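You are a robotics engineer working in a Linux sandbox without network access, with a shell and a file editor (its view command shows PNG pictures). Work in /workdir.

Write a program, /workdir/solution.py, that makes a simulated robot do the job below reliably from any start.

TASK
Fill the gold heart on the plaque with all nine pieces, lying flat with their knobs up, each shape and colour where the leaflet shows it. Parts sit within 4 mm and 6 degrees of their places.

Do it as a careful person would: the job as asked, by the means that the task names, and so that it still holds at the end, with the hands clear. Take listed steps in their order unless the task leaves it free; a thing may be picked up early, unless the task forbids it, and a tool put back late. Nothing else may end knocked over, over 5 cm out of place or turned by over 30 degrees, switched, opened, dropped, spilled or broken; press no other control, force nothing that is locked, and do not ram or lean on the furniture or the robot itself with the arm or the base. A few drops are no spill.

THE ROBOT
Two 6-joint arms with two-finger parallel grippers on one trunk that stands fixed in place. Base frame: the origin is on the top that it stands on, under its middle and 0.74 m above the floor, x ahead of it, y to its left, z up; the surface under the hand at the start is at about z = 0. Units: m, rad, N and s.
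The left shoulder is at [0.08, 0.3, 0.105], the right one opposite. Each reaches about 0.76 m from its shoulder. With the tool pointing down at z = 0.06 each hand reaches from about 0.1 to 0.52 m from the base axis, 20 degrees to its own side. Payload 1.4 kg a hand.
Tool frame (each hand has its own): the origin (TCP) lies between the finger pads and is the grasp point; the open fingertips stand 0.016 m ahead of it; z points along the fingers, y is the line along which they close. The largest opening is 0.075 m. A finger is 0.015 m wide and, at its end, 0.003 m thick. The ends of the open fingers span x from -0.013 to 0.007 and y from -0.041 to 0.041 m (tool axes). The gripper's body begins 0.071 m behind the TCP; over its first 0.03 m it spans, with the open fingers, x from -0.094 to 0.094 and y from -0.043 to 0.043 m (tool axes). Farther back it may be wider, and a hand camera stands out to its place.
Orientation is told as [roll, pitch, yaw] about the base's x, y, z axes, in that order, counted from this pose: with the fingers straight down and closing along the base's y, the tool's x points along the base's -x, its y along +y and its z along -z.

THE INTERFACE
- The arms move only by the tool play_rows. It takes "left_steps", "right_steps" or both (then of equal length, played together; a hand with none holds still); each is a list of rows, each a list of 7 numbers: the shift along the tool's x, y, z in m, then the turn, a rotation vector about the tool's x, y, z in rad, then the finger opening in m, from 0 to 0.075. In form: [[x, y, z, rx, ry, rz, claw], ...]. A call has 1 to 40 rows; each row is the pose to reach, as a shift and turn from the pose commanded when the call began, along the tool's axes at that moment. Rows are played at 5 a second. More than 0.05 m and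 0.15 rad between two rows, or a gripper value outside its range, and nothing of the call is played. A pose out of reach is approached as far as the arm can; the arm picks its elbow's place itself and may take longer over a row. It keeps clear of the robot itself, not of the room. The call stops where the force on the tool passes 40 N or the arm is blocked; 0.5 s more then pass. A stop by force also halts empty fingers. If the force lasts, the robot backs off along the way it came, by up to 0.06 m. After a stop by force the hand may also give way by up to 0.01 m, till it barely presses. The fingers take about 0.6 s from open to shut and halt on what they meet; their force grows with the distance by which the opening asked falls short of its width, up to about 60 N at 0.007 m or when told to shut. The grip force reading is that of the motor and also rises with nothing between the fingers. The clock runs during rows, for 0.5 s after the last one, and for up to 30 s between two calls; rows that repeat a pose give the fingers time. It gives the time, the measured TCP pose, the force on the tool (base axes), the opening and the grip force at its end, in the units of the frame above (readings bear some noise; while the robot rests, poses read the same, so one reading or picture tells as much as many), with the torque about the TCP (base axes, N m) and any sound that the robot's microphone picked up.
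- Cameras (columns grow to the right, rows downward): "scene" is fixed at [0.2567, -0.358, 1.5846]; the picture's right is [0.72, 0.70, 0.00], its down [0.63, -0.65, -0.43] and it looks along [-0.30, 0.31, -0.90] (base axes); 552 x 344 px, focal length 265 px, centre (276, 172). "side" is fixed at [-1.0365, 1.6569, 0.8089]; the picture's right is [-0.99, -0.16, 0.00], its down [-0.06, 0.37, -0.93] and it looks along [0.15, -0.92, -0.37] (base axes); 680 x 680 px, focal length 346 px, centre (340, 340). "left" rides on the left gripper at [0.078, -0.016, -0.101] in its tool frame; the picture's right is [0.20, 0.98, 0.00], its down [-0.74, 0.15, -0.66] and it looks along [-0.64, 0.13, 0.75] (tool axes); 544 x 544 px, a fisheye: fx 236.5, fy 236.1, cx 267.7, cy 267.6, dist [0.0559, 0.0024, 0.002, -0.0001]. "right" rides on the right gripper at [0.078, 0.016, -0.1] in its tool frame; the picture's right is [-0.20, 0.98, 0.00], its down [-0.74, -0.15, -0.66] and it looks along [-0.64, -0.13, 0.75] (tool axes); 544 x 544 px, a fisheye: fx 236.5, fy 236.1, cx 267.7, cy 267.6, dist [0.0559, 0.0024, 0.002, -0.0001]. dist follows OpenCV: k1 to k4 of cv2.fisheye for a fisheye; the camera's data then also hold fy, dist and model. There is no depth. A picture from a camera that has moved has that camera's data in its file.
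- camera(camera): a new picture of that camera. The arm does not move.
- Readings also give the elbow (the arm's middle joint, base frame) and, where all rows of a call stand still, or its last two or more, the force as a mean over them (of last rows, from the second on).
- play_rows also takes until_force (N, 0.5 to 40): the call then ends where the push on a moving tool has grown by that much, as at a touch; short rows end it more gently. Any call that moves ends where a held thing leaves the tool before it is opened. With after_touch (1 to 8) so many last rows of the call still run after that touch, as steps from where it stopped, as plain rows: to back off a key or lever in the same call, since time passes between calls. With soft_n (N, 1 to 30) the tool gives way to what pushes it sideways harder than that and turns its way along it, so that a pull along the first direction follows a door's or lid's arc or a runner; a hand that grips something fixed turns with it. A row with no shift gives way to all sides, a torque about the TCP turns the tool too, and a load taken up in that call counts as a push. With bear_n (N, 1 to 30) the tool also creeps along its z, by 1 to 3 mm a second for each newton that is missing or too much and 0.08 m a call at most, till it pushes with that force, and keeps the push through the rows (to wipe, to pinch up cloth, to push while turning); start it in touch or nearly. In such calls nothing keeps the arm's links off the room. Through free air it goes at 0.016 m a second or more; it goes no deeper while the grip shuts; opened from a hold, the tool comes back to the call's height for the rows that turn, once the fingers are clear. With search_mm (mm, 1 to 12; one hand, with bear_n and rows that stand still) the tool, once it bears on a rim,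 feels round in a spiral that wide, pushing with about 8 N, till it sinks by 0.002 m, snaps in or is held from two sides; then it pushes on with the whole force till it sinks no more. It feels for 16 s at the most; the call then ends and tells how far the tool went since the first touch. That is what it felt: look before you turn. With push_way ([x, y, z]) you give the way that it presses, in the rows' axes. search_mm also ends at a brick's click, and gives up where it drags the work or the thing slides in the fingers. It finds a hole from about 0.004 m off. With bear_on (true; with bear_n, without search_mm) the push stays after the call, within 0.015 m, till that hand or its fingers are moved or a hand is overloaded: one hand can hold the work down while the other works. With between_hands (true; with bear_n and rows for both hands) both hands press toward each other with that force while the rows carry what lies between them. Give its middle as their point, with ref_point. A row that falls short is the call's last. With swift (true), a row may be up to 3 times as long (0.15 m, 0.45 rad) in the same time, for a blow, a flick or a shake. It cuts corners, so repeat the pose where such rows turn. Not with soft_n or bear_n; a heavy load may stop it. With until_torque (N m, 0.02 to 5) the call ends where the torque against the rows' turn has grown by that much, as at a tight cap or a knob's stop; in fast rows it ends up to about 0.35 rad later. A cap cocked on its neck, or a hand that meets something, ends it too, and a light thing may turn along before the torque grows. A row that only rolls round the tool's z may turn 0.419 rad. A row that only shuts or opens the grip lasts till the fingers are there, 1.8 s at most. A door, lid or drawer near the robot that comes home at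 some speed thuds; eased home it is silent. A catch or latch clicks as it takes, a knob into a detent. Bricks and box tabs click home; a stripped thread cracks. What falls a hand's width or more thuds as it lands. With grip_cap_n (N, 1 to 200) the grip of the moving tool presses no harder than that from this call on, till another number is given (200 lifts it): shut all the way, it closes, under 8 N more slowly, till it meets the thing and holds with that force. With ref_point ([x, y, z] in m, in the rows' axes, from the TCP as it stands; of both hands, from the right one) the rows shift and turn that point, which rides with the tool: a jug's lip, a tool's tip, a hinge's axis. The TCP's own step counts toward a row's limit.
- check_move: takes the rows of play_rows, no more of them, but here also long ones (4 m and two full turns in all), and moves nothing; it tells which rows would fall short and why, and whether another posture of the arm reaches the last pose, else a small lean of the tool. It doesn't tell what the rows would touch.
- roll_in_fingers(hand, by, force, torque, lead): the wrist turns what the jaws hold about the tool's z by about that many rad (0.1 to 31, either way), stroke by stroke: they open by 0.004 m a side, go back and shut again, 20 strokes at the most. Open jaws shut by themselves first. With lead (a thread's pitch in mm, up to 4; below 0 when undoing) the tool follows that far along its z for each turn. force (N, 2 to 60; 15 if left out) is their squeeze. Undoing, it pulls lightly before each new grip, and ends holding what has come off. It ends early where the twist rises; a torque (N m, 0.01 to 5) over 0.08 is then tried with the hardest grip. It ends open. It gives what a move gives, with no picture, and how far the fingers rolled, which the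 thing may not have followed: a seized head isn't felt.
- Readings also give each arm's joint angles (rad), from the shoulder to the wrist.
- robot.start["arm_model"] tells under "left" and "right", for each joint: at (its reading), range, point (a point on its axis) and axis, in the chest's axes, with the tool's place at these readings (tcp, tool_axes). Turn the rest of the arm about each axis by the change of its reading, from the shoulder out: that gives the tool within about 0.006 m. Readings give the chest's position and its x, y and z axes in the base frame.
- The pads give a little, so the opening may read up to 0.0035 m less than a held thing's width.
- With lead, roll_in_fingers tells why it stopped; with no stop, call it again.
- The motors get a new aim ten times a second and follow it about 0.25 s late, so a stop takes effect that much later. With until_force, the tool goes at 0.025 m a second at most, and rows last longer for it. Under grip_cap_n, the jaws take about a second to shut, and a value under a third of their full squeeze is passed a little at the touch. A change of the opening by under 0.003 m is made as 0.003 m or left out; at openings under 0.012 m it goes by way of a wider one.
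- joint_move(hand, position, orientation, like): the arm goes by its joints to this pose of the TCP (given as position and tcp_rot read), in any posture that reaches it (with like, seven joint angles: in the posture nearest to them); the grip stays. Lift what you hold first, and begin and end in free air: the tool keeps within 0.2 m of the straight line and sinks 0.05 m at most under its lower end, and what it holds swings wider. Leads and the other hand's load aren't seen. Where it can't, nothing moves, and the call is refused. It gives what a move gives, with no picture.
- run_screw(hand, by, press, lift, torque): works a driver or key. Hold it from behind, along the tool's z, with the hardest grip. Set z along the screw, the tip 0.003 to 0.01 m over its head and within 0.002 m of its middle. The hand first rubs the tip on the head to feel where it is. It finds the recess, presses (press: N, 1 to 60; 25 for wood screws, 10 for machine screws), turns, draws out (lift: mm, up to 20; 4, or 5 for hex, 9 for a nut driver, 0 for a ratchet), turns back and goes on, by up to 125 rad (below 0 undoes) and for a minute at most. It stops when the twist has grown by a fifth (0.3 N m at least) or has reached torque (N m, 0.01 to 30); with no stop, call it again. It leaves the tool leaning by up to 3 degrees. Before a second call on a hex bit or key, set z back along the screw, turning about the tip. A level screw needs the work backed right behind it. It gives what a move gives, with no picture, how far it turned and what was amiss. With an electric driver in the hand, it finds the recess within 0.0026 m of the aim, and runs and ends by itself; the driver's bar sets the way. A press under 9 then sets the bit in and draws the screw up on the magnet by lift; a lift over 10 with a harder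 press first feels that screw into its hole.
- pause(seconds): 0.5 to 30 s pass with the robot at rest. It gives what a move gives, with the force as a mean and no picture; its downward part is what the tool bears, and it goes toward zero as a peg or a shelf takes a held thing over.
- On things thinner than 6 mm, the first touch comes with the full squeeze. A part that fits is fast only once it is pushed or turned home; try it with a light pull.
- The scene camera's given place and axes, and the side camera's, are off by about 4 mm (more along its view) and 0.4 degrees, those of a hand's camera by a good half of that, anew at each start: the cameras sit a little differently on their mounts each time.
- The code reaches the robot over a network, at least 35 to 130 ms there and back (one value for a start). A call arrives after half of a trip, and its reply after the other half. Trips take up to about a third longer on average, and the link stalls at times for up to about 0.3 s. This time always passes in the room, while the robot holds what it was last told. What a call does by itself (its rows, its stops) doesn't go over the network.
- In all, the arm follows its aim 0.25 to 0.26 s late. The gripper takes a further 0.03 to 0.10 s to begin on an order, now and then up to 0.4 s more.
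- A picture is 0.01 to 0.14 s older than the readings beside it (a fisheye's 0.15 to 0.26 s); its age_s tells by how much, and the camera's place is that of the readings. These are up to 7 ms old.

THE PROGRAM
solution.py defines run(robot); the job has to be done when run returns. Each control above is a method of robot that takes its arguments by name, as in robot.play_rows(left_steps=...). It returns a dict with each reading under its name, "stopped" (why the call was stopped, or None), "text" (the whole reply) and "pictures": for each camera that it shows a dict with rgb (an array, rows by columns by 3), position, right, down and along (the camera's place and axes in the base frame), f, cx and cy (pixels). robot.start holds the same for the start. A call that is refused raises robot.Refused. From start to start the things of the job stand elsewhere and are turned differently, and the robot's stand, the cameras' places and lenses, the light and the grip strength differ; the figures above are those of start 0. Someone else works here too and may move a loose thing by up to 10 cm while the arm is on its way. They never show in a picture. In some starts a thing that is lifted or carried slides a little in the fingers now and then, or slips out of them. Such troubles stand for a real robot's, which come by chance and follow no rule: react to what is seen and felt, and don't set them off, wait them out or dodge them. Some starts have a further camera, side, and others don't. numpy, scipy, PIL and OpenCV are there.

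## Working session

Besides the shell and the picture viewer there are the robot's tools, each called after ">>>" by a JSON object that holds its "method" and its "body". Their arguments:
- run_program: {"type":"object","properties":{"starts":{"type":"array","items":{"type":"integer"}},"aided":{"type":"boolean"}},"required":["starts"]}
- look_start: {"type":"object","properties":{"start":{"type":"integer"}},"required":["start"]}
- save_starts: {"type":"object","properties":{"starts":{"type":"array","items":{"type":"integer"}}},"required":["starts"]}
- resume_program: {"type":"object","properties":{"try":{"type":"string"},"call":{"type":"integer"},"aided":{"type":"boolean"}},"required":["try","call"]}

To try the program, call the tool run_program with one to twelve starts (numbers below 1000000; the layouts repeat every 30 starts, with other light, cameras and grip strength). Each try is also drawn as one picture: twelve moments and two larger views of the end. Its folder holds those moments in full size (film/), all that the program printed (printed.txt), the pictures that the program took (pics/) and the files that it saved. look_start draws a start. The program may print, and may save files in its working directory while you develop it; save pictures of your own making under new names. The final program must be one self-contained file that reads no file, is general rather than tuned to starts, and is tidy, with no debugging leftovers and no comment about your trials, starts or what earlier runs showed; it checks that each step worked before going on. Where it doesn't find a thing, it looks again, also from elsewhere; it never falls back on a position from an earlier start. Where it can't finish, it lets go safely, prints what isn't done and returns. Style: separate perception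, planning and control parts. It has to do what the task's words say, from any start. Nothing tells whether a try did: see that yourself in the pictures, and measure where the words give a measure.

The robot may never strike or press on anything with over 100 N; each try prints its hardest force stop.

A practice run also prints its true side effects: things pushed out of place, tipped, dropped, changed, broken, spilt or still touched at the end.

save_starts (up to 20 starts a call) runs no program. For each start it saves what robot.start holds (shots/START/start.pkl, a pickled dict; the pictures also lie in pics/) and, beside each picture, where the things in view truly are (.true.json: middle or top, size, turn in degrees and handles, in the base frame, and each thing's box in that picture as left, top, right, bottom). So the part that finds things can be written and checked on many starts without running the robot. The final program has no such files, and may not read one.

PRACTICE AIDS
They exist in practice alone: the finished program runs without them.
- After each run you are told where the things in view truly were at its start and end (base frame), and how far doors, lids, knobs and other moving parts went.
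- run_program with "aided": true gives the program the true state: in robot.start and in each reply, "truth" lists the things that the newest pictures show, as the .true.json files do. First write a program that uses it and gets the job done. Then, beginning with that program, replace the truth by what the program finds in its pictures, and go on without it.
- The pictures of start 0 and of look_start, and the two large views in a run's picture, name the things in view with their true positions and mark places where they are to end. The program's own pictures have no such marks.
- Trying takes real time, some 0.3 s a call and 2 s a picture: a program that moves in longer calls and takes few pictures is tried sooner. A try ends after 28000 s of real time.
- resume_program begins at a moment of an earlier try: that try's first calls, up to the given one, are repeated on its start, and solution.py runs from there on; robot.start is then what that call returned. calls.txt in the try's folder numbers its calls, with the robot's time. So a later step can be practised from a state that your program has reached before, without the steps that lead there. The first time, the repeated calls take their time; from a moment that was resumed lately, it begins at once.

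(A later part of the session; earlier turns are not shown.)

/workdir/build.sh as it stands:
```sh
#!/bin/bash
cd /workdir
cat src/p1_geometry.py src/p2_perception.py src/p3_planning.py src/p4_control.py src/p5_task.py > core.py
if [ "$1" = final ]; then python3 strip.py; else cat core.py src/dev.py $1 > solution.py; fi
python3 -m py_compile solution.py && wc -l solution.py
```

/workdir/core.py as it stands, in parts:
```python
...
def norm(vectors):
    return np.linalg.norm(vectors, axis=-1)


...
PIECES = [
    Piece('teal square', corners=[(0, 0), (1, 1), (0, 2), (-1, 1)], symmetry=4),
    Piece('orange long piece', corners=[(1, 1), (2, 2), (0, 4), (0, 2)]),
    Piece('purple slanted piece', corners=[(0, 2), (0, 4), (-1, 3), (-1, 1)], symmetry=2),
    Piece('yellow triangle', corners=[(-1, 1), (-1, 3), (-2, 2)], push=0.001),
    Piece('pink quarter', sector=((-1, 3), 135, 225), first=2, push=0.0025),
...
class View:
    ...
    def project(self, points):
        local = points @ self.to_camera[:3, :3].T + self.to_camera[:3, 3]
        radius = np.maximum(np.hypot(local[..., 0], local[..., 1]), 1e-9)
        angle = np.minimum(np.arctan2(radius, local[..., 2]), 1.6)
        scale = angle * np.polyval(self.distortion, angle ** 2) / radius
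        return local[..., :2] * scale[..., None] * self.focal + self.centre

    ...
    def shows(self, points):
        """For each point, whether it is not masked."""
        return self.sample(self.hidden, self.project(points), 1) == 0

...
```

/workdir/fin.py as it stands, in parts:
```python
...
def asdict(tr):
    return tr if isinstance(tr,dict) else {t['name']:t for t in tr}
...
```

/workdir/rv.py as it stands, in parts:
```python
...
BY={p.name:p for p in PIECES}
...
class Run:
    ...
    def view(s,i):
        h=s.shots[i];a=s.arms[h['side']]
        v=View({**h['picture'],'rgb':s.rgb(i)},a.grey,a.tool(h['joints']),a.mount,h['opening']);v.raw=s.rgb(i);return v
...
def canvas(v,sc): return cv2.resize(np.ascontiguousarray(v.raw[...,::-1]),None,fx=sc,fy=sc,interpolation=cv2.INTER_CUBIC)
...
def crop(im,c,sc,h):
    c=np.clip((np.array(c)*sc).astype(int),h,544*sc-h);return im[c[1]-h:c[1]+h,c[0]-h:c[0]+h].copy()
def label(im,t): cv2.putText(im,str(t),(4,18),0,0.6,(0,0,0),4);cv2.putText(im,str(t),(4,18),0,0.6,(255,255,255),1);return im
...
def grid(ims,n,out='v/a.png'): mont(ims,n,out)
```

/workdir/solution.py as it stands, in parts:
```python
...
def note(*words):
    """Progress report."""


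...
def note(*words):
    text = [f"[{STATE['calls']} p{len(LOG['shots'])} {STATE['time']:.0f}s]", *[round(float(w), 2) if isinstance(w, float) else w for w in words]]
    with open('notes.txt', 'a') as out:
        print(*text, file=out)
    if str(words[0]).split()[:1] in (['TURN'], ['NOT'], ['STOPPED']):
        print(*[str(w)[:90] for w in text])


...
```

```bash
cd /workdir && grep -h "inject \|NOT CONF\|TURN\|SETBACK\|=====" runs/027_start170/notes.txt | cut -c1-110 | head -50; echo; grep -h "inject \|NOT CONF\|TURN\|SETBACK\|=====" runs/027_start172/notes.txt | cut -c1-110 | head -30
```

```text
[25 p12 46s] ===== teal square left spot None cost 0.13
[51 p21 124s] ===== orange long piece right spot None cost 2.33
[60 p24 152s] STOPPED inject orange long piece [416.9 165.  166.5] 100.91
[62 p24 160s] SETBACK injected flip
[66 p25 169s] ===== orange long piece left spot None cost 0.89
[91 p34 222s] ===== purple slanted piece left spot None cost 0.26
[99 p37 246s] STOPPED inject purple slanted piece [309.  129.2 133.2] 89.8
[101 p37 255s] SETBACK injected flip
[108 p40 280s] TURN purple slanted piece left 0.99 [-800.4 -179.  -572.2  370.   147.4   45. ] 0.0
[120 p42 319s] TURN purple slanted piece left 0.99 [-380.6 -713.6 -588.2  362.6  329.9   29.3] 0.15
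[159 p57 474s] SETBACK the purple slanted piece was not found
[191 p72 599s] SETBACK the purple slanted piece was not found
[206 p79 653s] ===== purple slanted piece left spot [322.6 332.8] cost 8.83
[208 p80 661s] SETBACK the purple slanted piece is not where it was
[239 p95 785s] SETBACK the purple slanted piece was not found
[271 p110 916s] SETBACK the purple slanted piece was not found
[303 p125 1035s] SETBACK the purple slanted piece was not found
[335 p140 1157s] SETBACK the purple slanted piece was not found
[367 p155 1277s] SETBACK the purple slanted piece was not found
[399 p170 1410s] SETBACK the purple slanted piece was not found
[431 p185 1522s] SETBACK the purple slanted piece was not found
[463 p200 1644s] SETBACK the purple slanted piece was not found
[463 p200 1644s] ===== yellow triangle left spot None cost 1.95
[473 p203 1680s] STOPPED inject yellow triangle [358.7 140.8 156.1] 94.78
[476 p203 1691s] SETBACK injected flip
[485 p207 1729s] ===== yellow triangle left spot [322.6 253.2] cost 7.66
[493 p211 1748s] SETBACK the fingers do not get round the knob of the yellow triangle
[502 p215 1779s] ===== yellow triangle left spot [273.5 253.2] cost 10.26
[504 p216 1790s] SETBACK the yellow triangle needs another grasp
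[504 p216 1790s] ===== yellow triangle left spot [322.6 253.2] cost 5.19
[506 p217 1798s] SETBACK the yellow triangle is not where it was
[514 p221 1833s] ===== yellow triangle left spot [322.6 253.2] cost 12.74
[521 p224 1849s] SETBACK the fingers did not shut on the knob of the yellow triangle
[532 p228 1890s] ===== yellow triangle left spot [322.6 253.2] cost 13.39
[534 p229 1900s] SETBACK the yellow triangle is not where it was
[542 p233 1938s] ===== yellow triangle right spot [249.  -65.2] cost 14.72
[545 p234 1954s] SETBACK the yellow triangle is not where it was
[554 p238 1995s] ===== yellow triangle left spot [273.5 253.2] cost 15.75
[556 p239 2008s] SETBACK the yellow triangle needs another grasp
[556 p239 2008s] ===== yellow triangle left spot [273.5 253.2] cost 5.57
[558 p240 2015s] SETBACK the yellow triangle is not where it was
[566 p244 2054s] ===== yellow triangle left spot [322.6 253.2] cost 12.44
[568 p245 2063s] SETBACK the yellow triangle is not where it was
[576 p249 2099s] ===== yellow triangle left spot [322.6 253.2] cost 18.01
[582 p252 2117s] SETBACK the fingers do not get round the knob of the yellow triangle
[591 p256 2154s] ===== yellow triangle left spot [273.5 253.2] cost 20.71
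[593 p257 2167s] SETBACK the yellow triangle needs another grasp
[593 p257 2167s] ===== yellow triangle left spot None cost 0.55
[595 p258 2175s] SETBACK the yellow triangle is not where it was
[603 p262 2212s] ===== yellow triangle left spot [322.6 253.2] cost 23.89

[25 p12 47s] ===== teal square left spot None cost 0.67
[48 p20 125s] ===== orange long piece right spot None cost 0.67
[57 p23 151s] STOPPED inject orange long piece [ 216.9 -141.7  153.5] 87.43
[59 p23 158s] SETBACK injected flip
[62 p24 164s] ===== orange long piece right spot None cost 0.54
[86 p33 213s] ===== purple slanted piece left spot None cost 1.6
[115 p43 266s] ===== yellow triangle right spot None cost 1.0
[125 p46 299s] STOPPED inject yellow triangle [ 346.6 -116.   164.8] 89.68
[127 p46 309s] SETBACK injected flip
[163 p61 466s] SETBACK the yellow triangle was not found
[188 p71 579s] ===== yellow triangle right spot None cost 0.7
[190 p72 590s] SETBACK the yellow triangle is not where it was
[198 p76 618s] TURN yellow triangle right None None None
[201 p77 630s] TURN yellow triangle left None None None
[201 p77 630s] SETBACK no hand can turn the yellow triangle over
[208 p80 657s] TURN yellow triangle right None None None
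[211 p81 669s] TURN yellow triangle left None None None
[211 p81 669s] SETBACK no hand can turn the yellow triangle over
[218 p84 698s] TURN yellow triangle right None None None
[221 p85 710s] TURN yellow triangle left None None None
[221 p85 710s] SETBACK no hand can turn the yellow triangle over
[228 p88 737s] TURN yellow triangle right None None None
[231 p89 749s] TURN yellow triangle left None None None
[231 p89 749s] SETBACK no hand can turn the yellow triangle over
[265 p104 901s] SETBACK the yellow triangle was not found
[274 p108 939s] TURN yellow triangle right None None None
[277 p109 951s] TURN yellow triangle left None None None
[277 p109 951s] SETBACK no hand can turn the yellow triangle over
[284 p112 980s] TURN yellow triangle right None None None
[287 p113 992s] TURN yellow triangle left None None None
```

```bash
cd /workdir && cat > q.py <<'E'
from rv import *
import fin
ims=[]
def best(name,p,rng):
    r=Run(name);c=[]
    for i in rng:
        t=fin.asdict(r.shots[i]['truth']).get(p.name+' piece') or fin.asdict(r.shots[i]['truth']).get(p.name)
        if not t: continue
        v=r.view(i);P=np.array([t['centre']])
        if v.shows(P)[0]: c.append((norm(P[0]-v.camera[:3,3]),i,t,v))
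    c.sort(key=lambda x:x[0])
    d,i,t,v=c[0];print(name,p.name,i,round(d,2),t['centre'],t.get('tilt'))
    ims.append(label(crop(canvas(v,3),v.project(np.array([t['centre']]))[0],3,200),f'{name[-3:]} {p.name[:6]} {i} tilt {t.get("tilt")}'))
best('027_start167',BY['ol'],range(30,60))
best('027_start167',BY['ps'],range(126,160))
best('027_start167',BY['yt'],range(286,297))
best('027_start168',BY['gw'],range(90,100))
best('027_start169',BY['gw'],range(98,110))
best('027_start170',BY['ps'],range(45,70))
best('027_start170',BY['yt'],range(206,220))
best('027_start172',BY['yt'],range(50,80))
best('027_start172',BY['pq'],range(205,220))
best('027_start167',BY['pw'],range(500,515))
best('027_start170',BY['bq'],range(560,580))
best('027_start170',BY['ol'],range(500,510))
grid(ims,4)
E
python3 q.py
```

```text
027_start167 orange long piece 42 0.18 [0.408, 0.004, 0.03] 149
027_start167 purple slanted piece 141 0.25 [0.557, 0.003, 0.024] 40
027_start167 yellow triangle 291 0.16 [0.491, -0.056, 0.043] 90
027_start168 green wedge 95 0.2 [0.281, -0.06, 0.033] 110
027_start169 green wedge 101 0.19 [0.482, 0.089, 0.022] 125
027_start170 purple slanted piece 45 0.21 [0.367, 0.323, 0.026] 90
027_start170 yellow triangle 210 0.13 [0.364, 0.155, 0.039] 90
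027_start172 yellow triangle 71 0.14 [0.328, -0.114, 0.043] 92
027_start172 pink quarter 217 0.2 [0.237, -0.047, 0.04] 133
027_start167 pink wedge 513 0.2 [0.556, -0.083, 0.014] 136
027_start170 blue quarter 560 0.13 [0.358, 0.093, 0.052] 91
027_start170 orange long piece 508 0.14 [0.351, 0.05, 0.034] 0
```

View /workdir/v/a.png

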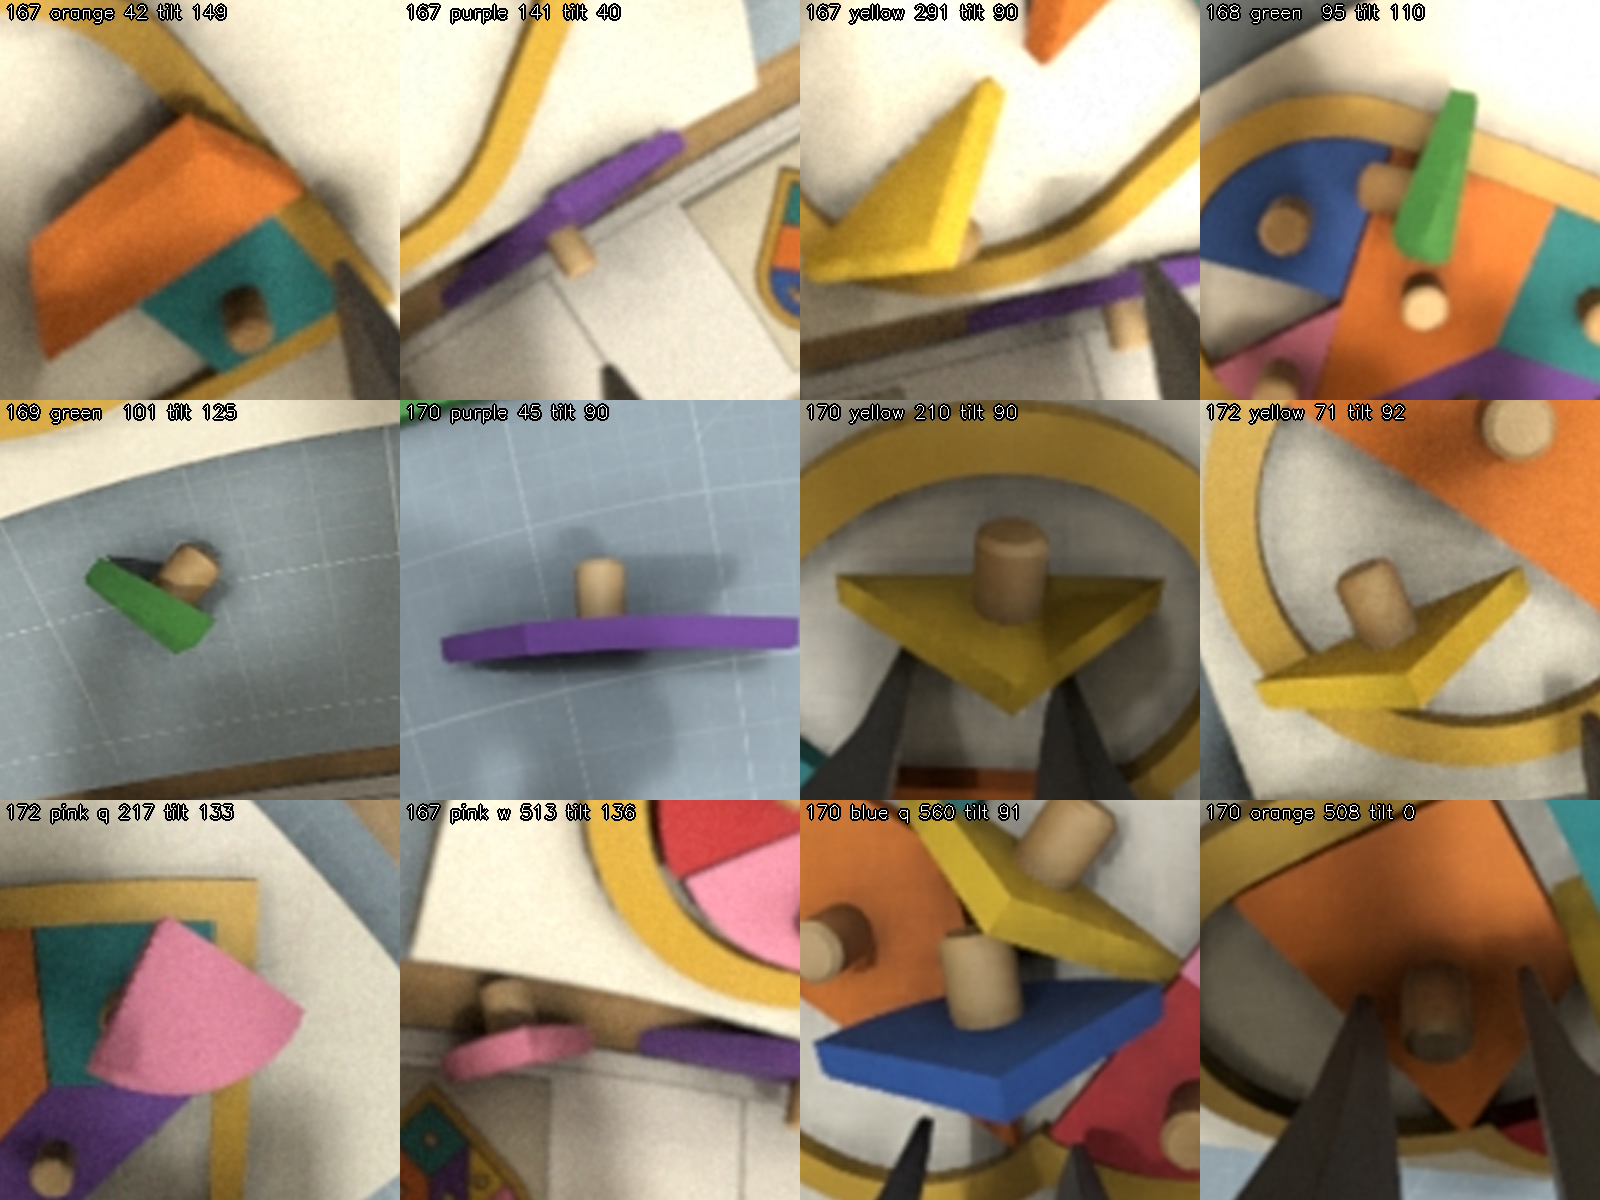

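```bash
cd /workdir && sed -n '/^\[734 p273 2941s\] =====/,/^\[771/p' runs/027_start167/notes.txt | cut -c1-260; grep -l "left the tool" runs/0*/notes.txt | tr '\n' ' '; echo; cat > q.py <<'E'
from rv import *
import fin
r=Run('027_start167')
print([ (k,v) for k,v in fin.asdict(r.shots[290]['truth']).items() if 'yellow' in k])
for d in sorted(glob.glob('runs/0[12]*_start*/notes.txt')):
    L=open(d).read().split('\n');name=d.split('/')[1]
    for j,l in enumerate(L):
        if 'SETBACK' in l and ('left the tool' in l or 'slipped' in l):
            pn=[x for x in L[:j] if '=====' in x][-1].split('===== ')[1];p=[q for q in PIECES if pn.startswith(q.name)][0]
            i=int(l.split()[1][1:])
            try:
                r=Run(name);t=None
                for h in r.shots[i:i+4]:
                    t=t or fin.asdict(h['truth']).get(p.name+' piece') or fin.asdict(h['truth']).get(p.name)
                print(name,p.name,l.split('SETBACK')[1][:40],t and (t['centre'],t.get('tilt')),(r.shots[i]['plaque'][:2,3]*1e3).round())
            except Exception as e: print(name,p.name,e)
E
python3 q.py
```

```text
[734 p273 2941s] ===== yellow triangle left spot None cost 6.53
[737 p274 2955s] pick change [ -2.6  -1.8   4.9   0.    0.  -26. ] 0.95 0.82
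[739 p275 2960s] grasp miss [-4.   3.1 -9.8] 0.94 0.8
[741 p276 2962s] grasp miss [-2.1  2.1 -9.6] 0.96 0.8
[743 p277 2965s] grasp miss [4.4 0.8 1.2] 0.91 0.65
[745 p278 2968s] grasp miss [ 6.6 -1.2  0.7] 0.94 0.64
[745 p278 2968s] SETBACK the fingers do not get round the knob of the yellow triangle
[749 p279 2981s] ===== yellow triangle left spot None cost 7.53
[752 p280 2998s] pick change [ -2.9  -1.    7.    0.    0.  -17.1] 0.91 0.84
[754 p281 3002s] grasp miss [ -4.4   1.6 -10.4] 0.96 0.85
[756 p282 3004s] grasp miss [-0.9  0.2 -6.8] 0.97 0.81
[758 p283 3007s] grasp miss [ 4.3 -1.7  1.8] 0.96 0.6
[760 p284 3009s] grasp miss [ 4.1 -1.8  1.7] 0.96 0.61
[763 p285 3013s]       held 0.05 0.04 1.0 [  1.8   2.   -0.8   6.3  -1.7 -15.9] 3.16
[764 p285 3024s] STOPPED time_s: 3023.7 | left_position: [0.4772, -0.0724, 0.1796] | left_tcp_rot: [0.929, 1.18, -1.749] | left_contact_force: [0.3, -1.3, 0.3] | left_ft_torque: [-0.02, 0.03, 0.0] | left_gripper_width: 0.0 | left_grip_force: 44.4 | left_joint 
[764 p285 3024s] SETBACK left arm: stopped in row 33 (left hand): the held thing left the tool; the commanded pose is now the measured one
[771 p286 3041s] ===== yellow triangle left spot [318.6 163.8] cost 19.34
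runs/018_start10/notes.txt runs/020_start76/notes.txt runs/021_start98/notes.txt runs/027_start167/notes.txt runs/027_start168/notes.txt 
[('yellow triangle piece', {'name': 'yellow triangle piece', 'centre': [0.491, -0.056, 0.043], 'size': [0.033, 0.066, 0.024], 'yaw': -55.0, 'tilt': 90, 'foot_top_z': [0.022, 0.064]})]
018_start10 teal square  left arm: stopped in row 5 (left hand): ([0.253, 0.097, 0.034], 0) [299.  92.]
020_start76 teal square  left arm: stopped in row 10 (left hand) ([0.25, 0.036, 0.034], 0) [284.  28.]
021_start98 orange long piece  right arm: stopped in row 8 (right hand ([0.351, -0.282, 0.021], 0) [340. 100.]
027_start167 orange long piece  right arm: stopped in row 8 (right hand ([0.485, -0.267, 0.021], 0) [440. -25.]
027_start167 yellow triangle  left arm: stopped in row 33 (left hand) ([0.491, -0.056, 0.043], 90) [438. -23.]
027_start168 blue quarter  left arm: stopped in row 8 (left hand): ([0.333, 0.186, 0.021], 0) [286.  -8.]
```

```bash
cd /workdir && cp -r src src_v12 && ./build.sh final && cp solution.py solution_v12_final.py && grep -c "note(\|pickle\|open(" solution.py
```

```text
1736 solution.py
0
```

>>> {"method": "run_program", "body": {"starts": [300,301,302,303,304,305,306,307,308,309,310,311]}}

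```text
start 300: the program ran to its end; ended at 559 s after 268 calls; force stops 0; side effects: none; picture: runs/028_start300/film.png
truly, at the start (base frame, m): heart plaque middle [0.417, 0.102, 0.019], turned 81.0 degrees; teal square piece middle [0.232, 0.359, 0.021], turned 157.0 degrees; orange long piece middle [0.49, -0.208, 0.021], turned -137.0 degrees; purple slanted piece middle [0.475, 0.405, 0.021], turned 16.0 degrees; yellow triangle piece middle [0.263, 0.239, 0.021], turned 1.0 degrees; red quarter piece middle [0.425, -0.081, 0.021], turned 138.0 degrees; pink quarter piece middle [0.22, 0.019, 0.021], turned 7.0 degrees; blue quarter piece middle [0.442, 0.276, 0.021], turned -144.0 degrees; green wedge piece middle [0.366, 0.305, 0.021], turned 15.0 degrees; pink wedge piece middle [0.502, -0.072, 0.021], turned 90.0 degrees; heart mosaic project board middle [0.379, 0.094, 0.005], turned -91.0 degrees; cardboard base middle [0.429, 0.594, 0.005], turned 97.0 degrees; heart mosaic leaflet middle [0.669, 0.094, 0.133], turned -90.0 degrees; desk caddy project board middle [0.372, 0.094, -0.28], turned -90.0 degrees
truly, at the end (base frame, m): heart plaque middle [0.417, 0.102, 0.019], turned 81.0 degrees; teal square piece middle [0.459, 0.095, 0.034], turned 81.0 degrees; orange long piece middle [0.413, 0.135, 0.034], turned 83.0 degrees; purple slanted piece middle [0.406, 0.085, 0.034], turned -98.0 degrees; yellow triangle piece middle [0.417, 0.05, 0.034], turned 82.0 degrees; red quarter piece middle [0.362, 0.074, 0.034], turned 83.0 degrees; pink quarter piece middle [0.383, 0.048, 0.034], turned 83.0 degrees; blue quarter piece middle [0.401, 0.164, 0.034], turned 80.0 degrees; green wedge piece middle [0.374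, 0.159, 0.034], turned 81.0 degrees; pink wedge piece middle [0.371, 0.124, 0.034], turned 83.0 degrees; cardboard base middle [0.429, 0.594, 0.005], turned 97.0 degrees; heart mosaic project board middle [0.379, 0.094, 0.005], turned -91.0 degrees
All nine pieces lie in the heart.

start 301: the program ran to its end; ended at 565 s after 282 calls; force stops 0; side effects: none; picture: runs/028_start301/film.png
truly, at the start (base frame, m): heart plaque middle [0.341, 0.092, 0.019], turned -90.0 degrees; teal square piece middle [0.218, 0.32, 0.021], turned -48.0 degrees; orange long piece middle [0.36, -0.246, 0.021], turned -35.0 degrees; purple slanted piece middle [0.494, 0.418, 0.021], turned -147.0 degrees; yellow triangle piece middle [0.282, -0.124, 0.021], turned 29.0 degrees; red quarter piece middle [0.517, 0.022, 0.021], turned 62.0 degrees; pink quarter piece middle [0.312, 0.275, 0.021], turned -160.0 degrees; blue quarter piece middle [0.507, 0.119, 0.021], turned -52.0 degrees; pink wedge piece middle [0.387, -0.103, 0.021], turned 15.0 degrees; heart mosaic project board middle [0.386, 0.092, 0.005], turned -90.0 degrees; cardboard base middle [0.32, 0.581, 0.005], turned 91.0 degrees; heart mosaic leaflet middle [0.671, 0.116, 0.133], turned -90.0 degrees; desk caddy project board middle [0.372, 0.094, -0.28], turned -90.0 degrees
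truly, at the end (base frame, m): heart plaque middle [0.341, 0.092, 0.019], turned -90.0 degrees; teal square piece middle [0.299, 0.092, 0.034], turned -180.0 degrees; orange long piece middle [0.349, 0.058, 0.034], turned -90.0 degrees; purple slanted piece middle [0.35, 0.109, 0.034], turned 90.0 degrees; yellow triangle piece middle [0.332, 0.142, 0.034], turned -90.0 degrees; red quarter piece middle [0.39, 0.125, 0.034], turned -90.0 degrees; pink quarter piece middle [0.366, 0.149, 0.034], turned -90.0 degrees; blue quarter piece middle [0.367, 0.034, 0.034], turned -89.0 degrees; green wedge piece middle [0.392, 0.04, 0.034], turned -89.0 degrees; pink wedge piece middle [0.392, 0.077, 0.034], turned -90.0 degrees; cardboard base middle [0.32, 0.581, 0.005], turned 91.0 degrees; heart mosaic project board middle [0.386, 0.092, 0.005], turned -90.0 degrees; heart mosaic leaflet middle [0.671, 0.116, 0.133], turned -90.0 degrees
All nine pieces lie in the heart.

start 302: the program ran to its end; ended at 594 s after 298 calls; force stops 0; side effects: none; picture: runs/028_start302/film.png
truly, at the start (base frame, m): heart plaque middle [0.412, 0.145, 0.019], turned -90.0 degrees; teal square piece middle [0.203, 0.458, 0.02], turned -64.0 degrees; orange long piece middle [0.351, -0.196, 0.021], turned 94.0 degrees; purple slanted piece middle [0.37, 0.498, 0.021], turned 123.0 degrees; yellow triangle piece middle [0.234, -0.067, 0.021], turned 40.0 degrees; red quarter piece middle [0.384, -0.038, 0.021], turned 9.0 degrees; pink quarter piece middle [0.228, 0.355, 0.021], turned -46.0 degrees; blue quarter piece middle [0.497, 0.324, 0.021], turned -89.0 degrees; green wedge piece middle [0.387, 0.312, 0.021], turned -8.0 degrees; pink wedge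 piece middle [0.534, -0.031, 0.021], turned 164.0 degrees; heart mosaic project board middle [0.381, 0.156, 0.005], turned -89.0 degrees; heart mosaic leaflet middle [0.669, 0.144, 0.133], turned -90.0 degrees; cardboard base middle [0.444, 0.644, 0.005], turned 74.0 degrees; desk caddy project board middle [0.372, 0.144, -0.28], turned -90.0 degrees
truly, at the end (base frame, m): heart plaque middle [0.412, 0.145, 0.019], turned -90.0 degrees; teal square piece middle [0.369, 0.145, 0.034], turned -90.0 degrees; orange long piece middle [0.42, 0.111, 0.034], turned -90.0 degrees; purple slanted piece middle [0.42, 0.162, 0.034], turned 91.0 degrees; yellow triangle piece middle [0.403, 0.195, 0.034], turned -90.0 degrees; red quarter piece middle [0.461, 0.179, 0.034], turned -88.0 degrees; pink quarter piece middle [0.437, 0.202, 0.034], turned -89.0 degrees; blue quarter piece middle [0.437, 0.087, 0.034], turned -90.0 degrees; green wedge piece middle [0.462, 0.093, 0.034], turned -90.0 degrees; pink wedge piece middle [0.462, 0.13, 0.034], turned -89.0 degrees; heart mosaic project board middle [0.381, 0.156, 0.005], turned -89.0 degrees; cardboard base middle [0.444, 0.644, 0.005], turned 74.0 degrees; heart mosaic leaflet middle [0.669, 0.144, 0.133], turned -90.0 degrees
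Setback: the orange long piece needs another grasp.
All nine pieces lie in the heart.

start 303: the program ran to its end; ended at 538 s after 263 calls; force stops 0; side effects: none; picture: runs/028_start303/film.png
truly, at the start (base frame, m): heart plaque middle [0.289, 0.094, 0.019], turned -90.0 degrees; teal square piece middle [0.175, 0.446, 0.021], turned 145.0 degrees; orange long piece middle [0.423, -0.192, 0.021], turned 89.0 degrees; purple slanted piece middle [0.32, 0.441, 0.021], turned -63.0 degrees; red quarter piece middle [0.289, -0.087, 0.021], turned -102.0 degrees; pink quarter piece middle [0.213, 0.291, 0.021], turned 118.0 degrees; blue quarter piece middle [0.469, 0.128, 0.021], turned 174.0 degrees; green wedge piece middle [0.348, 0.243, 0.021], turned 59.0 degrees; pink wedge piece middle [0.47, -0.061, 0.021], turned -156.0 degrees; heart mosaic project board middle [0.334, 0.094, 0.005], turned -90.0 degrees; heart mosaic leaflet middle [0.619, 0.094, 0.133], turned -90.0 degrees; cardboard base middle [0.196, 0.594, 0.005], turned 107.0 degrees; desk caddy project board middle [0.322, 0.094, -0.28], turned -90.0 degrees
truly, at the end (base frame, m): heart plaque middle [0.289, 0.094, 0.019], turned -90.0 degrees; teal square piece middle [0.247, 0.094, 0.034], turned 90.0 degrees; orange long piece middle [0.297, 0.061, 0.034], turned -90.0 degrees; purple slanted piece middle [0.298, 0.111, 0.034], turned -90.0 degrees; yellow triangle piece middle [0.281, 0.144, 0.034], turned -90.0 degrees; red quarter piece middle [0.338, 0.128, 0.034], turned -90.0 degrees; pink quarter piece middle [0.314, 0.151, 0.034], turned -90.0 degrees; blue quarter piece middle [0.314, 0.036, 0.034], turned -91.0 degrees; green wedge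 piece middle [0.339, 0.041, 0.034], turned -91.0 degrees; pink wedge piece middle [0.339, 0.079, 0.034], turned -90.0 degrees; cardboard base middle [0.196, 0.594, 0.005], turned 107.0 degrees; heart mosaic project board middle [0.334, 0.094, 0.005], turned -90.0 degrees; heart mosaic leaflet middle [0.619, 0.094, 0.133], turned -90.0 degrees
Setback: the green wedge needs another grasp.
All nine pieces lie in the heart.

start 304: the program ran to its end; ended at 563 s after 266 calls; force stops 0; side effects: none; picture: runs/028_start304/film.png
truly, at the start (base frame, m): heart plaque middle [0.289, 0.044, 0.019], turned -90.0 degrees; teal square piece middle [0.193, 0.347, 0.021], turned -35.0 degrees; orange long piece middle [0.311, -0.303, 0.021], turned -140.0 degrees; purple slanted piece middle [0.418, 0.363, 0.021], turned -146.0 degrees; yellow triangle piece middle [0.238, -0.166, 0.021], turned -104.0 degrees; red quarter piece middle [0.454, -0.155, 0.021], turned -136.0 degrees; pink quarter piece middle [0.162, 0.228, 0.021], turned -14.0 degrees; blue quarter piece middle [0.454, 0.127, 0.021], turned -137.0 degrees; green wedge piece middle [0.429, 0.262, 0.021], turned 79.0 degrees; pink wedge piece middle [0.463, 0.022, 0.021], turned -61.0 degrees; heart mosaic project board middle [0.334, 0.044, 0.005], turned -90.0 degrees; heart mosaic leaflet middle [0.623, 0.105, 0.133], turned -91.0 degrees; cardboard base middle [0.206, 0.533, 0.005], turned 99.0 degrees
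truly, at the end (base frame, m): heart plaque middle [0.289, 0.044, 0.019], turned -90.0 degrees; teal square piece middle [0.247, 0.044, 0.034], turned -180.0 degrees; orange long piece middle [0.297, 0.011, 0.034], turned -90.0 degrees; purple slanted piece middle [0.297, 0.061, 0.034], turned 90.0 degrees; yellow triangle piece middle [0.282, 0.095, 0.034], turned -90.0 degrees; red quarter piece middle [0.34, 0.078, 0.034], turned -90.0 degrees; pink quarter piece middle [0.316, 0.103, 0.034], turned -90.0 degrees; blue quarter piece middle [0.314, -0.014, 0.034], turned -91.0 degrees; green wedge piece middle [0.339, -0.008, 0.034], turned -90.0 degrees; pink wedge piece middle [0.339, 0.029, 0.034], turned -90.0 degrees; cardboard base middle [0.206, 0.533, 0.005], turned 99.0 degrees; heart mosaic project board middle [0.334, 0.044, 0.005], turned -90.0 degrees; heart mosaic leaflet middle [0.623, 0.105, 0.133], turned -91.0 degrees
All nine pieces lie in the heart.

start 305: the program ran to its end; ended at 612 s after 303 calls; force stops 0; side effects: none; picture: runs/028_start305/film.png
truly, at the start (base frame, m): heart plaque middle [0.287, 0.058, 0.019], turned -89.0 degrees; teal square piece middle [0.232, 0.378, 0.021], turned 81.0 degrees; orange long piece middle [0.291, -0.246, 0.021], turned 115.0 degrees; purple slanted piece middle [0.377, 0.437, 0.022], turned 11.0 degrees; yellow triangle piece middle [0.237, -0.095, 0.021], turned 125.0 degrees; red quarter piece middle [0.372, -0.11, 0.021], turned -106.0 degrees; pink quarter piece middle [0.227, 0.231, 0.021], turned 5.0 degrees; blue quarter piece middle [0.458, 0.148, 0.021], turned 135.0 degrees; green wedge piece middle [0.437, 0.261, 0.021], turned 164.0 degrees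; pink wedge piece middle [0.455, -0.038, 0.021], turned 161.0 degrees; heart mosaic project board middle [0.332, 0.059, 0.005], turned -89.0 degrees; cardboard base middle [0.285, 0.534, 0.005], turned 91.0 degrees; heart mosaic leaflet middle [0.628, 0.04, 0.133], turned -90.0 degrees
truly, at the end (base frame, m): heart plaque middle [0.287, 0.058, 0.019], turned -89.0 degrees; teal square piece middle [0.245, 0.058, 0.034], turned 1.0 degrees; orange long piece middle [0.295, 0.025, 0.034], turned -89.0 degrees; purple slanted piece middle [0.295, 0.075, 0.034], turned -89.0 degrees; yellow triangle piece middle [0.277, 0.108, 0.034], turned -89.0 degrees; red quarter piece middle [0.336, 0.093, 0.034], turned -89.0 degrees; pink quarter piece middle [0.311, 0.116, 0.034], turned -88.0 degrees; blue quarter piece middle [0.314, 0.0, 0.034], turned -90.0 degrees; green wedge piece middle [0.338, 0.006, 0.034], turned -90.0 degrees; pink wedge piece middle [0.337, 0.044, 0.034], turned -89.0 degrees; cardboard base middle [0.285, 0.534, 0.005], turned 91.0 degrees; heart mosaic project board middle [0.332, 0.059, 0.005], turned -89.0 degrees
All nine pieces lie in the heart.

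start 306: the program ran to its end; ended at 530 s after 253 calls; force stops 0; side effects: none; picture: runs/028_start306/film.png
truly, at the start (base frame, m): heart plaque middle [0.339, -0.006, 0.019], turned -90.0 degrees; teal square piece middle [0.23, 0.312, 0.021], turned 154.0 degrees; orange long piece middle [0.438, -0.293, 0.021], turned 172.0 degrees; purple slanted piece middle [0.481, 0.266, 0.021], turned 105.0 degrees; yellow triangle piece middle [0.267, -0.243, 0.021], turned 142.0 degrees; red quarter piece middle [0.497, -0.138, 0.021], turned -100.0 degrees; pink quarter piece middle [0.222, 0.188, 0.021], turned 90.0 degrees; blue quarter piece middle [0.494, 0.099, 0.021], turned -1.0 degrees; green wedge piece middle [0.422, 0.19, 0.021], turned 65.0 degrees; pink wedge piece middle [0.527, -0.009, 0.021], turned -71.0 degrees; cardboard base middle [0.345, 0.475, 0.005], turned 85.0 degrees; heart mosaic project board middle [0.384, -0.006, 0.005], turned -90.0 degrees; heart mosaic leaflet middle [0.675, 0.061, 0.133], turned -90.0 degrees
truly, at the end (base frame, m): heart plaque middle [0.339, -0.006, 0.019], turned -90.0 degrees; teal square piece middle [0.297, -0.006, 0.034], turned 0.0 degrees; orange long piece middle [0.347, -0.039, 0.034], turned -90.0 degrees; purple slanted piece middle [0.348, 0.011, 0.034], turned 90.0 degrees; yellow triangle piece middle [0.331, 0.045, 0.034], turned -90.0 degrees; red quarter piece middle [0.39, 0.029, 0.034], turned -90.0 degrees; pink quarter piece middle [0.365, 0.052, 0.034], turned -90.0 degrees; blue quarter piece middle [0.365, -0.065, 0.034], turned -91.0 degrees; green wedge piece middle [0.389, -0.058, 0.034], turned -90.0 degrees; pink wedge piece middle [0.39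, -0.021, 0.034], turned -90.0 degrees; cardboard base middle [0.345, 0.475, 0.005], turned 85.0 degrees; heart mosaic project board middle [0.384, -0.006, 0.005], turned -90.0 degrees
All nine pieces lie in the heart.

start 307: the program ran to its end; ended at 503 s after 253 calls; force stops 0; side effects: none; picture: runs/028_start307/film.png
truly, at the start (base frame, m): heart plaque middle [0.289, 0.044, 0.019], turned -90.0 degrees; teal square piece middle [0.236, 0.373, 0.021], turned -121.0 degrees; orange long piece middle [0.328, -0.279, 0.021], turned 155.0 degrees; purple slanted piece middle [0.358, 0.427, 0.022], turned 170.0 degrees; red quarter piece middle [0.452, -0.007, 0.021], turned -156.0 degrees; pink quarter piece middle [0.16, 0.201, 0.02], turned -71.0 degrees; blue quarter piece middle [0.458, 0.263, 0.021], turned -51.0 degrees; green wedge piece middle [0.35, 0.245, 0.021], turned 175.0 degrees; pink wedge piece middle [0.347, -0.117, 0.021], turned 5.0 degrees; cardboard base middle [0.292, 0.519, 0.005], turned 90.0 degrees; heart mosaic project board middle [0.334, 0.044, 0.005], turned -90.0 degrees; heart mosaic leaflet middle [0.619, 0.044, 0.133], turned -90.0 degrees; keepsake album project board middle [0.322, 0.044, -0.136], turned -90.0 degrees; green paper tube middle [0.322, -0.256, -0.244], turned -90.0 degrees; short divider middle [0.312, 0.304, -0.263], turned -90.0 degrees; purple paper tube middle [0.322, -0.146, -0.244], turned -90.0 degrees
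truly, at the end (base frame, m): heart plaque middle [0.289, 0.044, 0.019], turned -90.0 degrees; teal square piece middle [0.247, 0.044, 0.034], turned -180.0 degrees; orange long piece middle [0.297, 0.011, 0.034], turned -90.0 degrees; purple slanted piece middle [0.297, 0.061, 0.034], turned 90.0 degrees; yellow triangle piece middle [0.281, 0.094, 0.034], turned -90.0 degrees; red quarter piece middle [0.338, 0.078, 0.034], turned -90.0 degrees; pink quarter piece middle [0.314, 0.102, 0.034], turned -89.0 degrees; blue quarter piece middle [0.315, -0.014, 0.034], turned -91.0 degrees; green wedge piece middle [0.339, -0.008, 0.034], turned -91.0 degrees; pink wedge piece middle [0.339, 0.029, 0.034], turned -90.0 degrees; cardboard base middle [0.292, 0.519, 0.005], turned 90.0 degrees; heart mosaic project board middle [0.334, 0.044, 0.005], turned -90.0 degrees
All nine pieces lie in the heart.

start 308: the program ran to its end; ended at 545 s after 276 calls; force stops 0; side effects: none; picture: runs/028_start308/film.png
truly, at the start (base frame, m): heart plaque middle [0.339, 0.094, 0.019], turned -90.0 degrees; teal square piece middle [0.326, 0.487, 0.018], turned -53.0 degrees; orange long piece middle [0.35, -0.281, 0.021], turned -118.0 degrees; purple slanted piece middle [0.449, 0.439, 0.021], turned -76.0 degrees; yellow triangle piece middle [0.324, -0.072, 0.021], turned -10.0 degrees; red quarter piece middle [0.521, 0.028, 0.021], turned -3.0 degrees; pink quarter piece middle [0.28, 0.296, 0.021], turned -7.0 degrees; blue quarter piece middle [0.464, 0.307, 0.021], turned 81.0 degrees; green wedge piece middle [0.5, 0.108, 0.021], turned -24.0 degrees; pink wedge piece middle [0.44, -0.089, 0.021], turned 76.0 degrees; heart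 mosaic project board middle [0.384, 0.094, 0.005], turned -90.0 degrees; heart mosaic leaflet middle [0.671, 0.081, 0.133], turned -90.0 degrees; cardboard base middle [0.304, 0.611, 0.005], turned 97.0 degrees; desk caddy project board middle [0.372, 0.094, -0.28], turned -90.0 degrees
truly, at the end (base frame, m): heart plaque middle [0.339, 0.094, 0.019], turned -90.0 degrees; teal square piece middle [0.297, 0.094, 0.034], turned -180.0 degrees; orange long piece middle [0.347, 0.061, 0.034], turned -90.0 degrees; purple slanted piece middle [0.348, 0.111, 0.034], turned -89.0 degrees; yellow triangle piece middle [0.33, 0.144, 0.034], turned -90.0 degrees; red quarter piece middle [0.389, 0.128, 0.034], turned -88.0 degrees; pink quarter piece middle [0.364, 0.151, 0.034], turned -89.0 degrees; blue quarter piece middle [0.365, 0.036, 0.034], turned -90.0 degrees; green wedge piece middle [0.39, 0.042, 0.034], turned -90.0 degrees; pink wedge piece middle [0.389, 0.079, 0.034], turned -89.0 degrees; cardboard base middle [0.304, 0.611, 0.005], turned 97.0 degrees; heart mosaic project board middle [0.384, 0.094, 0.005], turned -90.0 degrees
All nine pieces lie in the heart.

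start 309: the program ran to its end; ended at 573 s after 282 calls; force stops 0; side effects: none; picture: runs/028_start309/film.png
truly, at the start (base frame, m): heart plaque middle [0.339, -0.006, 0.019], turned -90.0 degrees; teal square piece middle [0.265, 0.386, 0.018], turned -29.0 degrees; orange long piece middle [0.419, -0.371, 0.021], turned -122.0 degrees; purple slanted piece middle [0.405, 0.33, 0.021], turned -5.0 degrees; yellow triangle piece middle [0.219, -0.196, 0.021], turned 76.0 degrees; red quarter piece middle [0.51, -0.059, 0.021], turned 126.0 degrees; pink quarter piece middle [0.281, 0.19, 0.021], turned -83.0 degrees; blue quarter piece middle [0.529, 0.129, 0.021], turned -175.0 degrees; green wedge piece middle [0.433, 0.196, 0.021], turned -81.0 degrees; pink wedge piece middle [0.392, -0.211, 0.021], turned -141.0 degrees; cardboard base middle [0.398, 0.502, 0.005], turned 91.0 degrees; heart mosaic project board middle [0.384, -0.006, 0.005], turned -90.0 degrees; heart mosaic leaflet middle [0.673, -0.019, 0.133], turned -91.0 degrees
truly, at the end (base frame, m): heart plaque middle [0.339, -0.006, 0.019], turned -90.0 degrees; teal square piece middle [0.297, -0.006, 0.034], turned -90.0 degrees; orange long piece middle [0.347, -0.039, 0.034], turned -90.0 degrees; purple slanted piece middle [0.348, 0.011, 0.034], turned -89.0 degrees; yellow triangle piece middle [0.33, 0.044, 0.034], turned -89.0 degrees; red quarter piece middle [0.388, 0.029, 0.034], turned -89.0 degrees; pink quarter piece middle [0.364, 0.051, 0.034], turned -89.0 degrees; blue quarter piece middle [0.364, -0.064, 0.034], turned -91.0 degrees; green wedge piece middle [0.39, -0.058, 0.034], turned -90.0 degrees; pink wedge piece middle [0.389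, -0.021, 0.034], turned -90.0 degrees; cardboard base middle [0.398, 0.502, 0.005], turned 91.0 degrees; heart mosaic project board middle [0.384, -0.006, 0.005], turned -90.0 degrees
All nine pieces lie in the heart.

start 310: the program ran to its end; ended at 612 s after 304 calls; force stops 0; side effects: none; picture: runs/028_start310/film.png
truly, at the start (base frame, m): heart plaque middle [0.289, 0.094, 0.019], turned -90.0 degrees; teal square piece middle [0.247, 0.479, 0.02], turned -144.0 degrees; orange long piece middle [0.301, -0.213, 0.021], turned -148.0 degrees; purple slanted piece middle [0.376, 0.466, 0.021], turned 93.0 degrees; yellow triangle piece middle [0.157, -0.09, 0.019], turned -68.0 degrees; red quarter piece middle [0.467, 0.141, 0.021], turned -98.0 degrees; pink quarter piece middle [0.235, 0.323, 0.021], turned 73.0 degrees; blue quarter piece middle [0.445, 0.313, 0.021], turned -62.0 degrees; green wedge piece middle [0.349, 0.308, 0.021], turned 15.0 degrees; pink wedge piece middle [0.437, 0.009, 0.021], turned 122.0 degrees; heart mosaic project board middle [0.334, 0.094, 0.005], turned -90.0 degrees; heart mosaic leaflet middle [0.624, 0.094, 0.133], turned -91.0 degrees; cardboard base middle [0.229, 0.574, 0.005], turned 89.0 degrees; desk caddy project board middle [0.322, 0.094, -0.28], turned -90.0 degrees
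truly, at the end (base frame, m): heart plaque middle [0.289, 0.094, 0.019], turned -90.0 degrees; teal square piece middle [0.247, 0.094, 0.034], turned 90.0 degrees; orange long piece middle [0.297, 0.061, 0.034], turned -90.0 degrees; purple slanted piece middle [0.298, 0.111, 0.034], turned 90.0 degrees; yellow triangle piece middle [0.281, 0.144, 0.034], turned -90.0 degrees; red quarter piece middle [0.338, 0.128, 0.034], turned -90.0 degrees; pink quarter piece middle [0.314, 0.151, 0.034], turned -90.0 degrees; blue quarter piece middle [0.314, 0.036, 0.034], turned -91.0 degrees; green wedge piece middle [0.339, 0.042, 0.034], turned -90.0 degrees; pink wedge piece middle [0.339, 0.079, 0.034], turned -90.0 degrees; cardboard base middle [0.229, 0.574, 0.005], turned 89.0 degrees; heart mosaic project board middle [0.334, 0.094, 0.005], turned -90.0 degrees; heart mosaic leaflet middle [0.624, 0.094, 0.133], turned -91.0 degrees
All nine pieces lie in the heart.

start 311: the program ran to its end; ended at 523 s after 253 calls; force stops 0; side effects: none; picture: runs/028_start311/film.png
truly, at the start (base frame, m): heart plaque middle [0.289, 0.044, 0.019], turned -90.0 degrees; teal square piece middle [0.238, 0.413, 0.021], turned 160.0 degrees; orange long piece middle [0.457, -0.185, 0.021], turned 167.0 degrees; purple slanted piece middle [0.412, 0.345, 0.021], turned -17.0 degrees; yellow triangle piece middle [0.209, -0.194, 0.021], turned -103.0 degrees; red quarter piece middle [0.335, -0.169, 0.021], turned -85.0 degrees; pink quarter piece middle [0.186, 0.224, 0.021], turned -158.0 degrees; blue quarter piece middle [0.452, -0.023, 0.021], turned 25.0 degrees; green wedge piece middle [0.318, 0.218, 0.021], turned 41.0 degrees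; pink wedge piece middle [0.48, 0.103, 0.021], turned 15.0 degrees; heart mosaic project board middle [0.334, 0.044, 0.005], turned -90.0 degrees; heart mosaic leaflet middle [0.624, 0.049, 0.133], turned -92.0 degrees; cardboard base middle [0.207, 0.546, 0.005], turned 91.0 degrees
truly, at the end (base frame, m): heart plaque middle [0.289, 0.044, 0.019], turned -90.0 degrees; teal square piece middle [0.247, 0.044, 0.034], turned 90.0 degrees; orange long piece middle [0.297, 0.011, 0.034], turned -90.0 degrees; purple slanted piece middle [0.298, 0.061, 0.034], turned -89.0 degrees; yellow triangle piece middle [0.281, 0.094, 0.034], turned -90.0 degrees; red quarter piece middle [0.338, 0.078, 0.034], turned -90.0 degrees; pink quarter piece middle [0.315, 0.103, 0.034], turned -90.0 degrees; blue quarter piece middle [0.315, -0.014, 0.034], turned -91.0 degrees; green wedge piece middle [0.34, -0.008, 0.034], turned -91.0 degrees; pink wedge piece middle [0.339, 0.029, 0.034], turned -90.0 degrees; cardboard base middle [0.207, 0.546, 0.005], turned 91.0 degrees; heart mosaic project board middle [0.334, 0.044, 0.005], turned -90.0 degrees
Setback: the orange long piece needs another grasp.
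All nine pieces lie in the heart.
```

```bash
cd /workdir; ls runs/028_start300 runs/028_start300/film | head -30; cat fin.py worst.sh; grep -rl "truly" runs/028_start300 | head
```

```text
runs/028_start300:
calls.txt
film
film.png
pics
printed.txt
solution.py

runs/028_start300/film:
00_0s.png
01_30s.png
02_80s.png
03_110s.png
04_137s.png
05_175s.png
06_206s.png
07_267s.png
08_318s.png
09_395s.png
10_465s.png
11_559s.png
import sys,pickle,glob
exec(open('src/p1_geometry.py').read())
np.set_printoptions(precision=1,suppress=True,linewidth=200)
def truth_pose(piece,tr):
    t=[x for n,x in tr.items() if n.startswith(piece.name.replace(' piece',''))]
    if not t: return None,0
    t=t[0];bb=(piece.outline.max(0)+piece.outline.min(0))/2
    return planar(*t['centre'][:2],t['centre'][2]-0.012,np.radians(t['yaw']))@shift(*-bb,0),t.get('tilt',0)
def asdict(tr):
    return tr if isinstance(tr,dict) else {t['name']:t for t in tr}
def errors(tr):
    tr=asdict(tr);t=tr['heart plaque'];P=planar(*t['centre'][:2],FLOOR,np.radians(t['yaw']));out={}
    for p in PIECES:
        t=[x for n,x in tr.items() if n.startswith(p.name.replace(' piece',''))]
        if not t: continue
        T,tl=truth_pose(p,tr);bb=(p.outline.max(0)+p.outline.min(0))/2
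        e=inv(p.slot)@turned_like(p,inv(P)@T,p.slot)
        mid=apply(inv(P),np.array([t[0]['centre']]))[0,:2]-(p.slot[:2,3]+bb)
        out[p.name]=(e[:3,3]*1e3,np.degrees(yaw_of(e)),tl,mid*1e3)
    return out
if __name__=='__main__':
    for d in sorted(sum([glob.glob(f'runs/{a}*') for a in sys.argv[1:]],[])):
        L=pickle.load(open(d+'/log.pkl','rb'));tr=L['shots'][-1]['truth']
        print(d)
        for n,(e,y,tl,m) in errors(tr).items(): print(f'   {n:22s} {e} |{norm(e[:2]):.1f}| mid {norm(m):.1f} yaw {y:.1f} tilt {tl}')
#!/bin/bash
python3 fin.py "$@" | awk '/^runs/{if(n)printf "%s %s/%s/%s  ",substr(n,6),m,y,t;n=$1;m=0;y=0;t=0;next}{for(i=1;i<=NF;i++){if($i=="mid"&&$(i+1)>m)m=$(i+1);if($i=="yaw"){v=$(i+1)<0?-$(i+1):$(i+1);if(v>y)y=v};if($i=="tilt"&&$(i+1)>t)t=$(i+1)}}END{print substr(n,6),m"/"y"/"t}'
```

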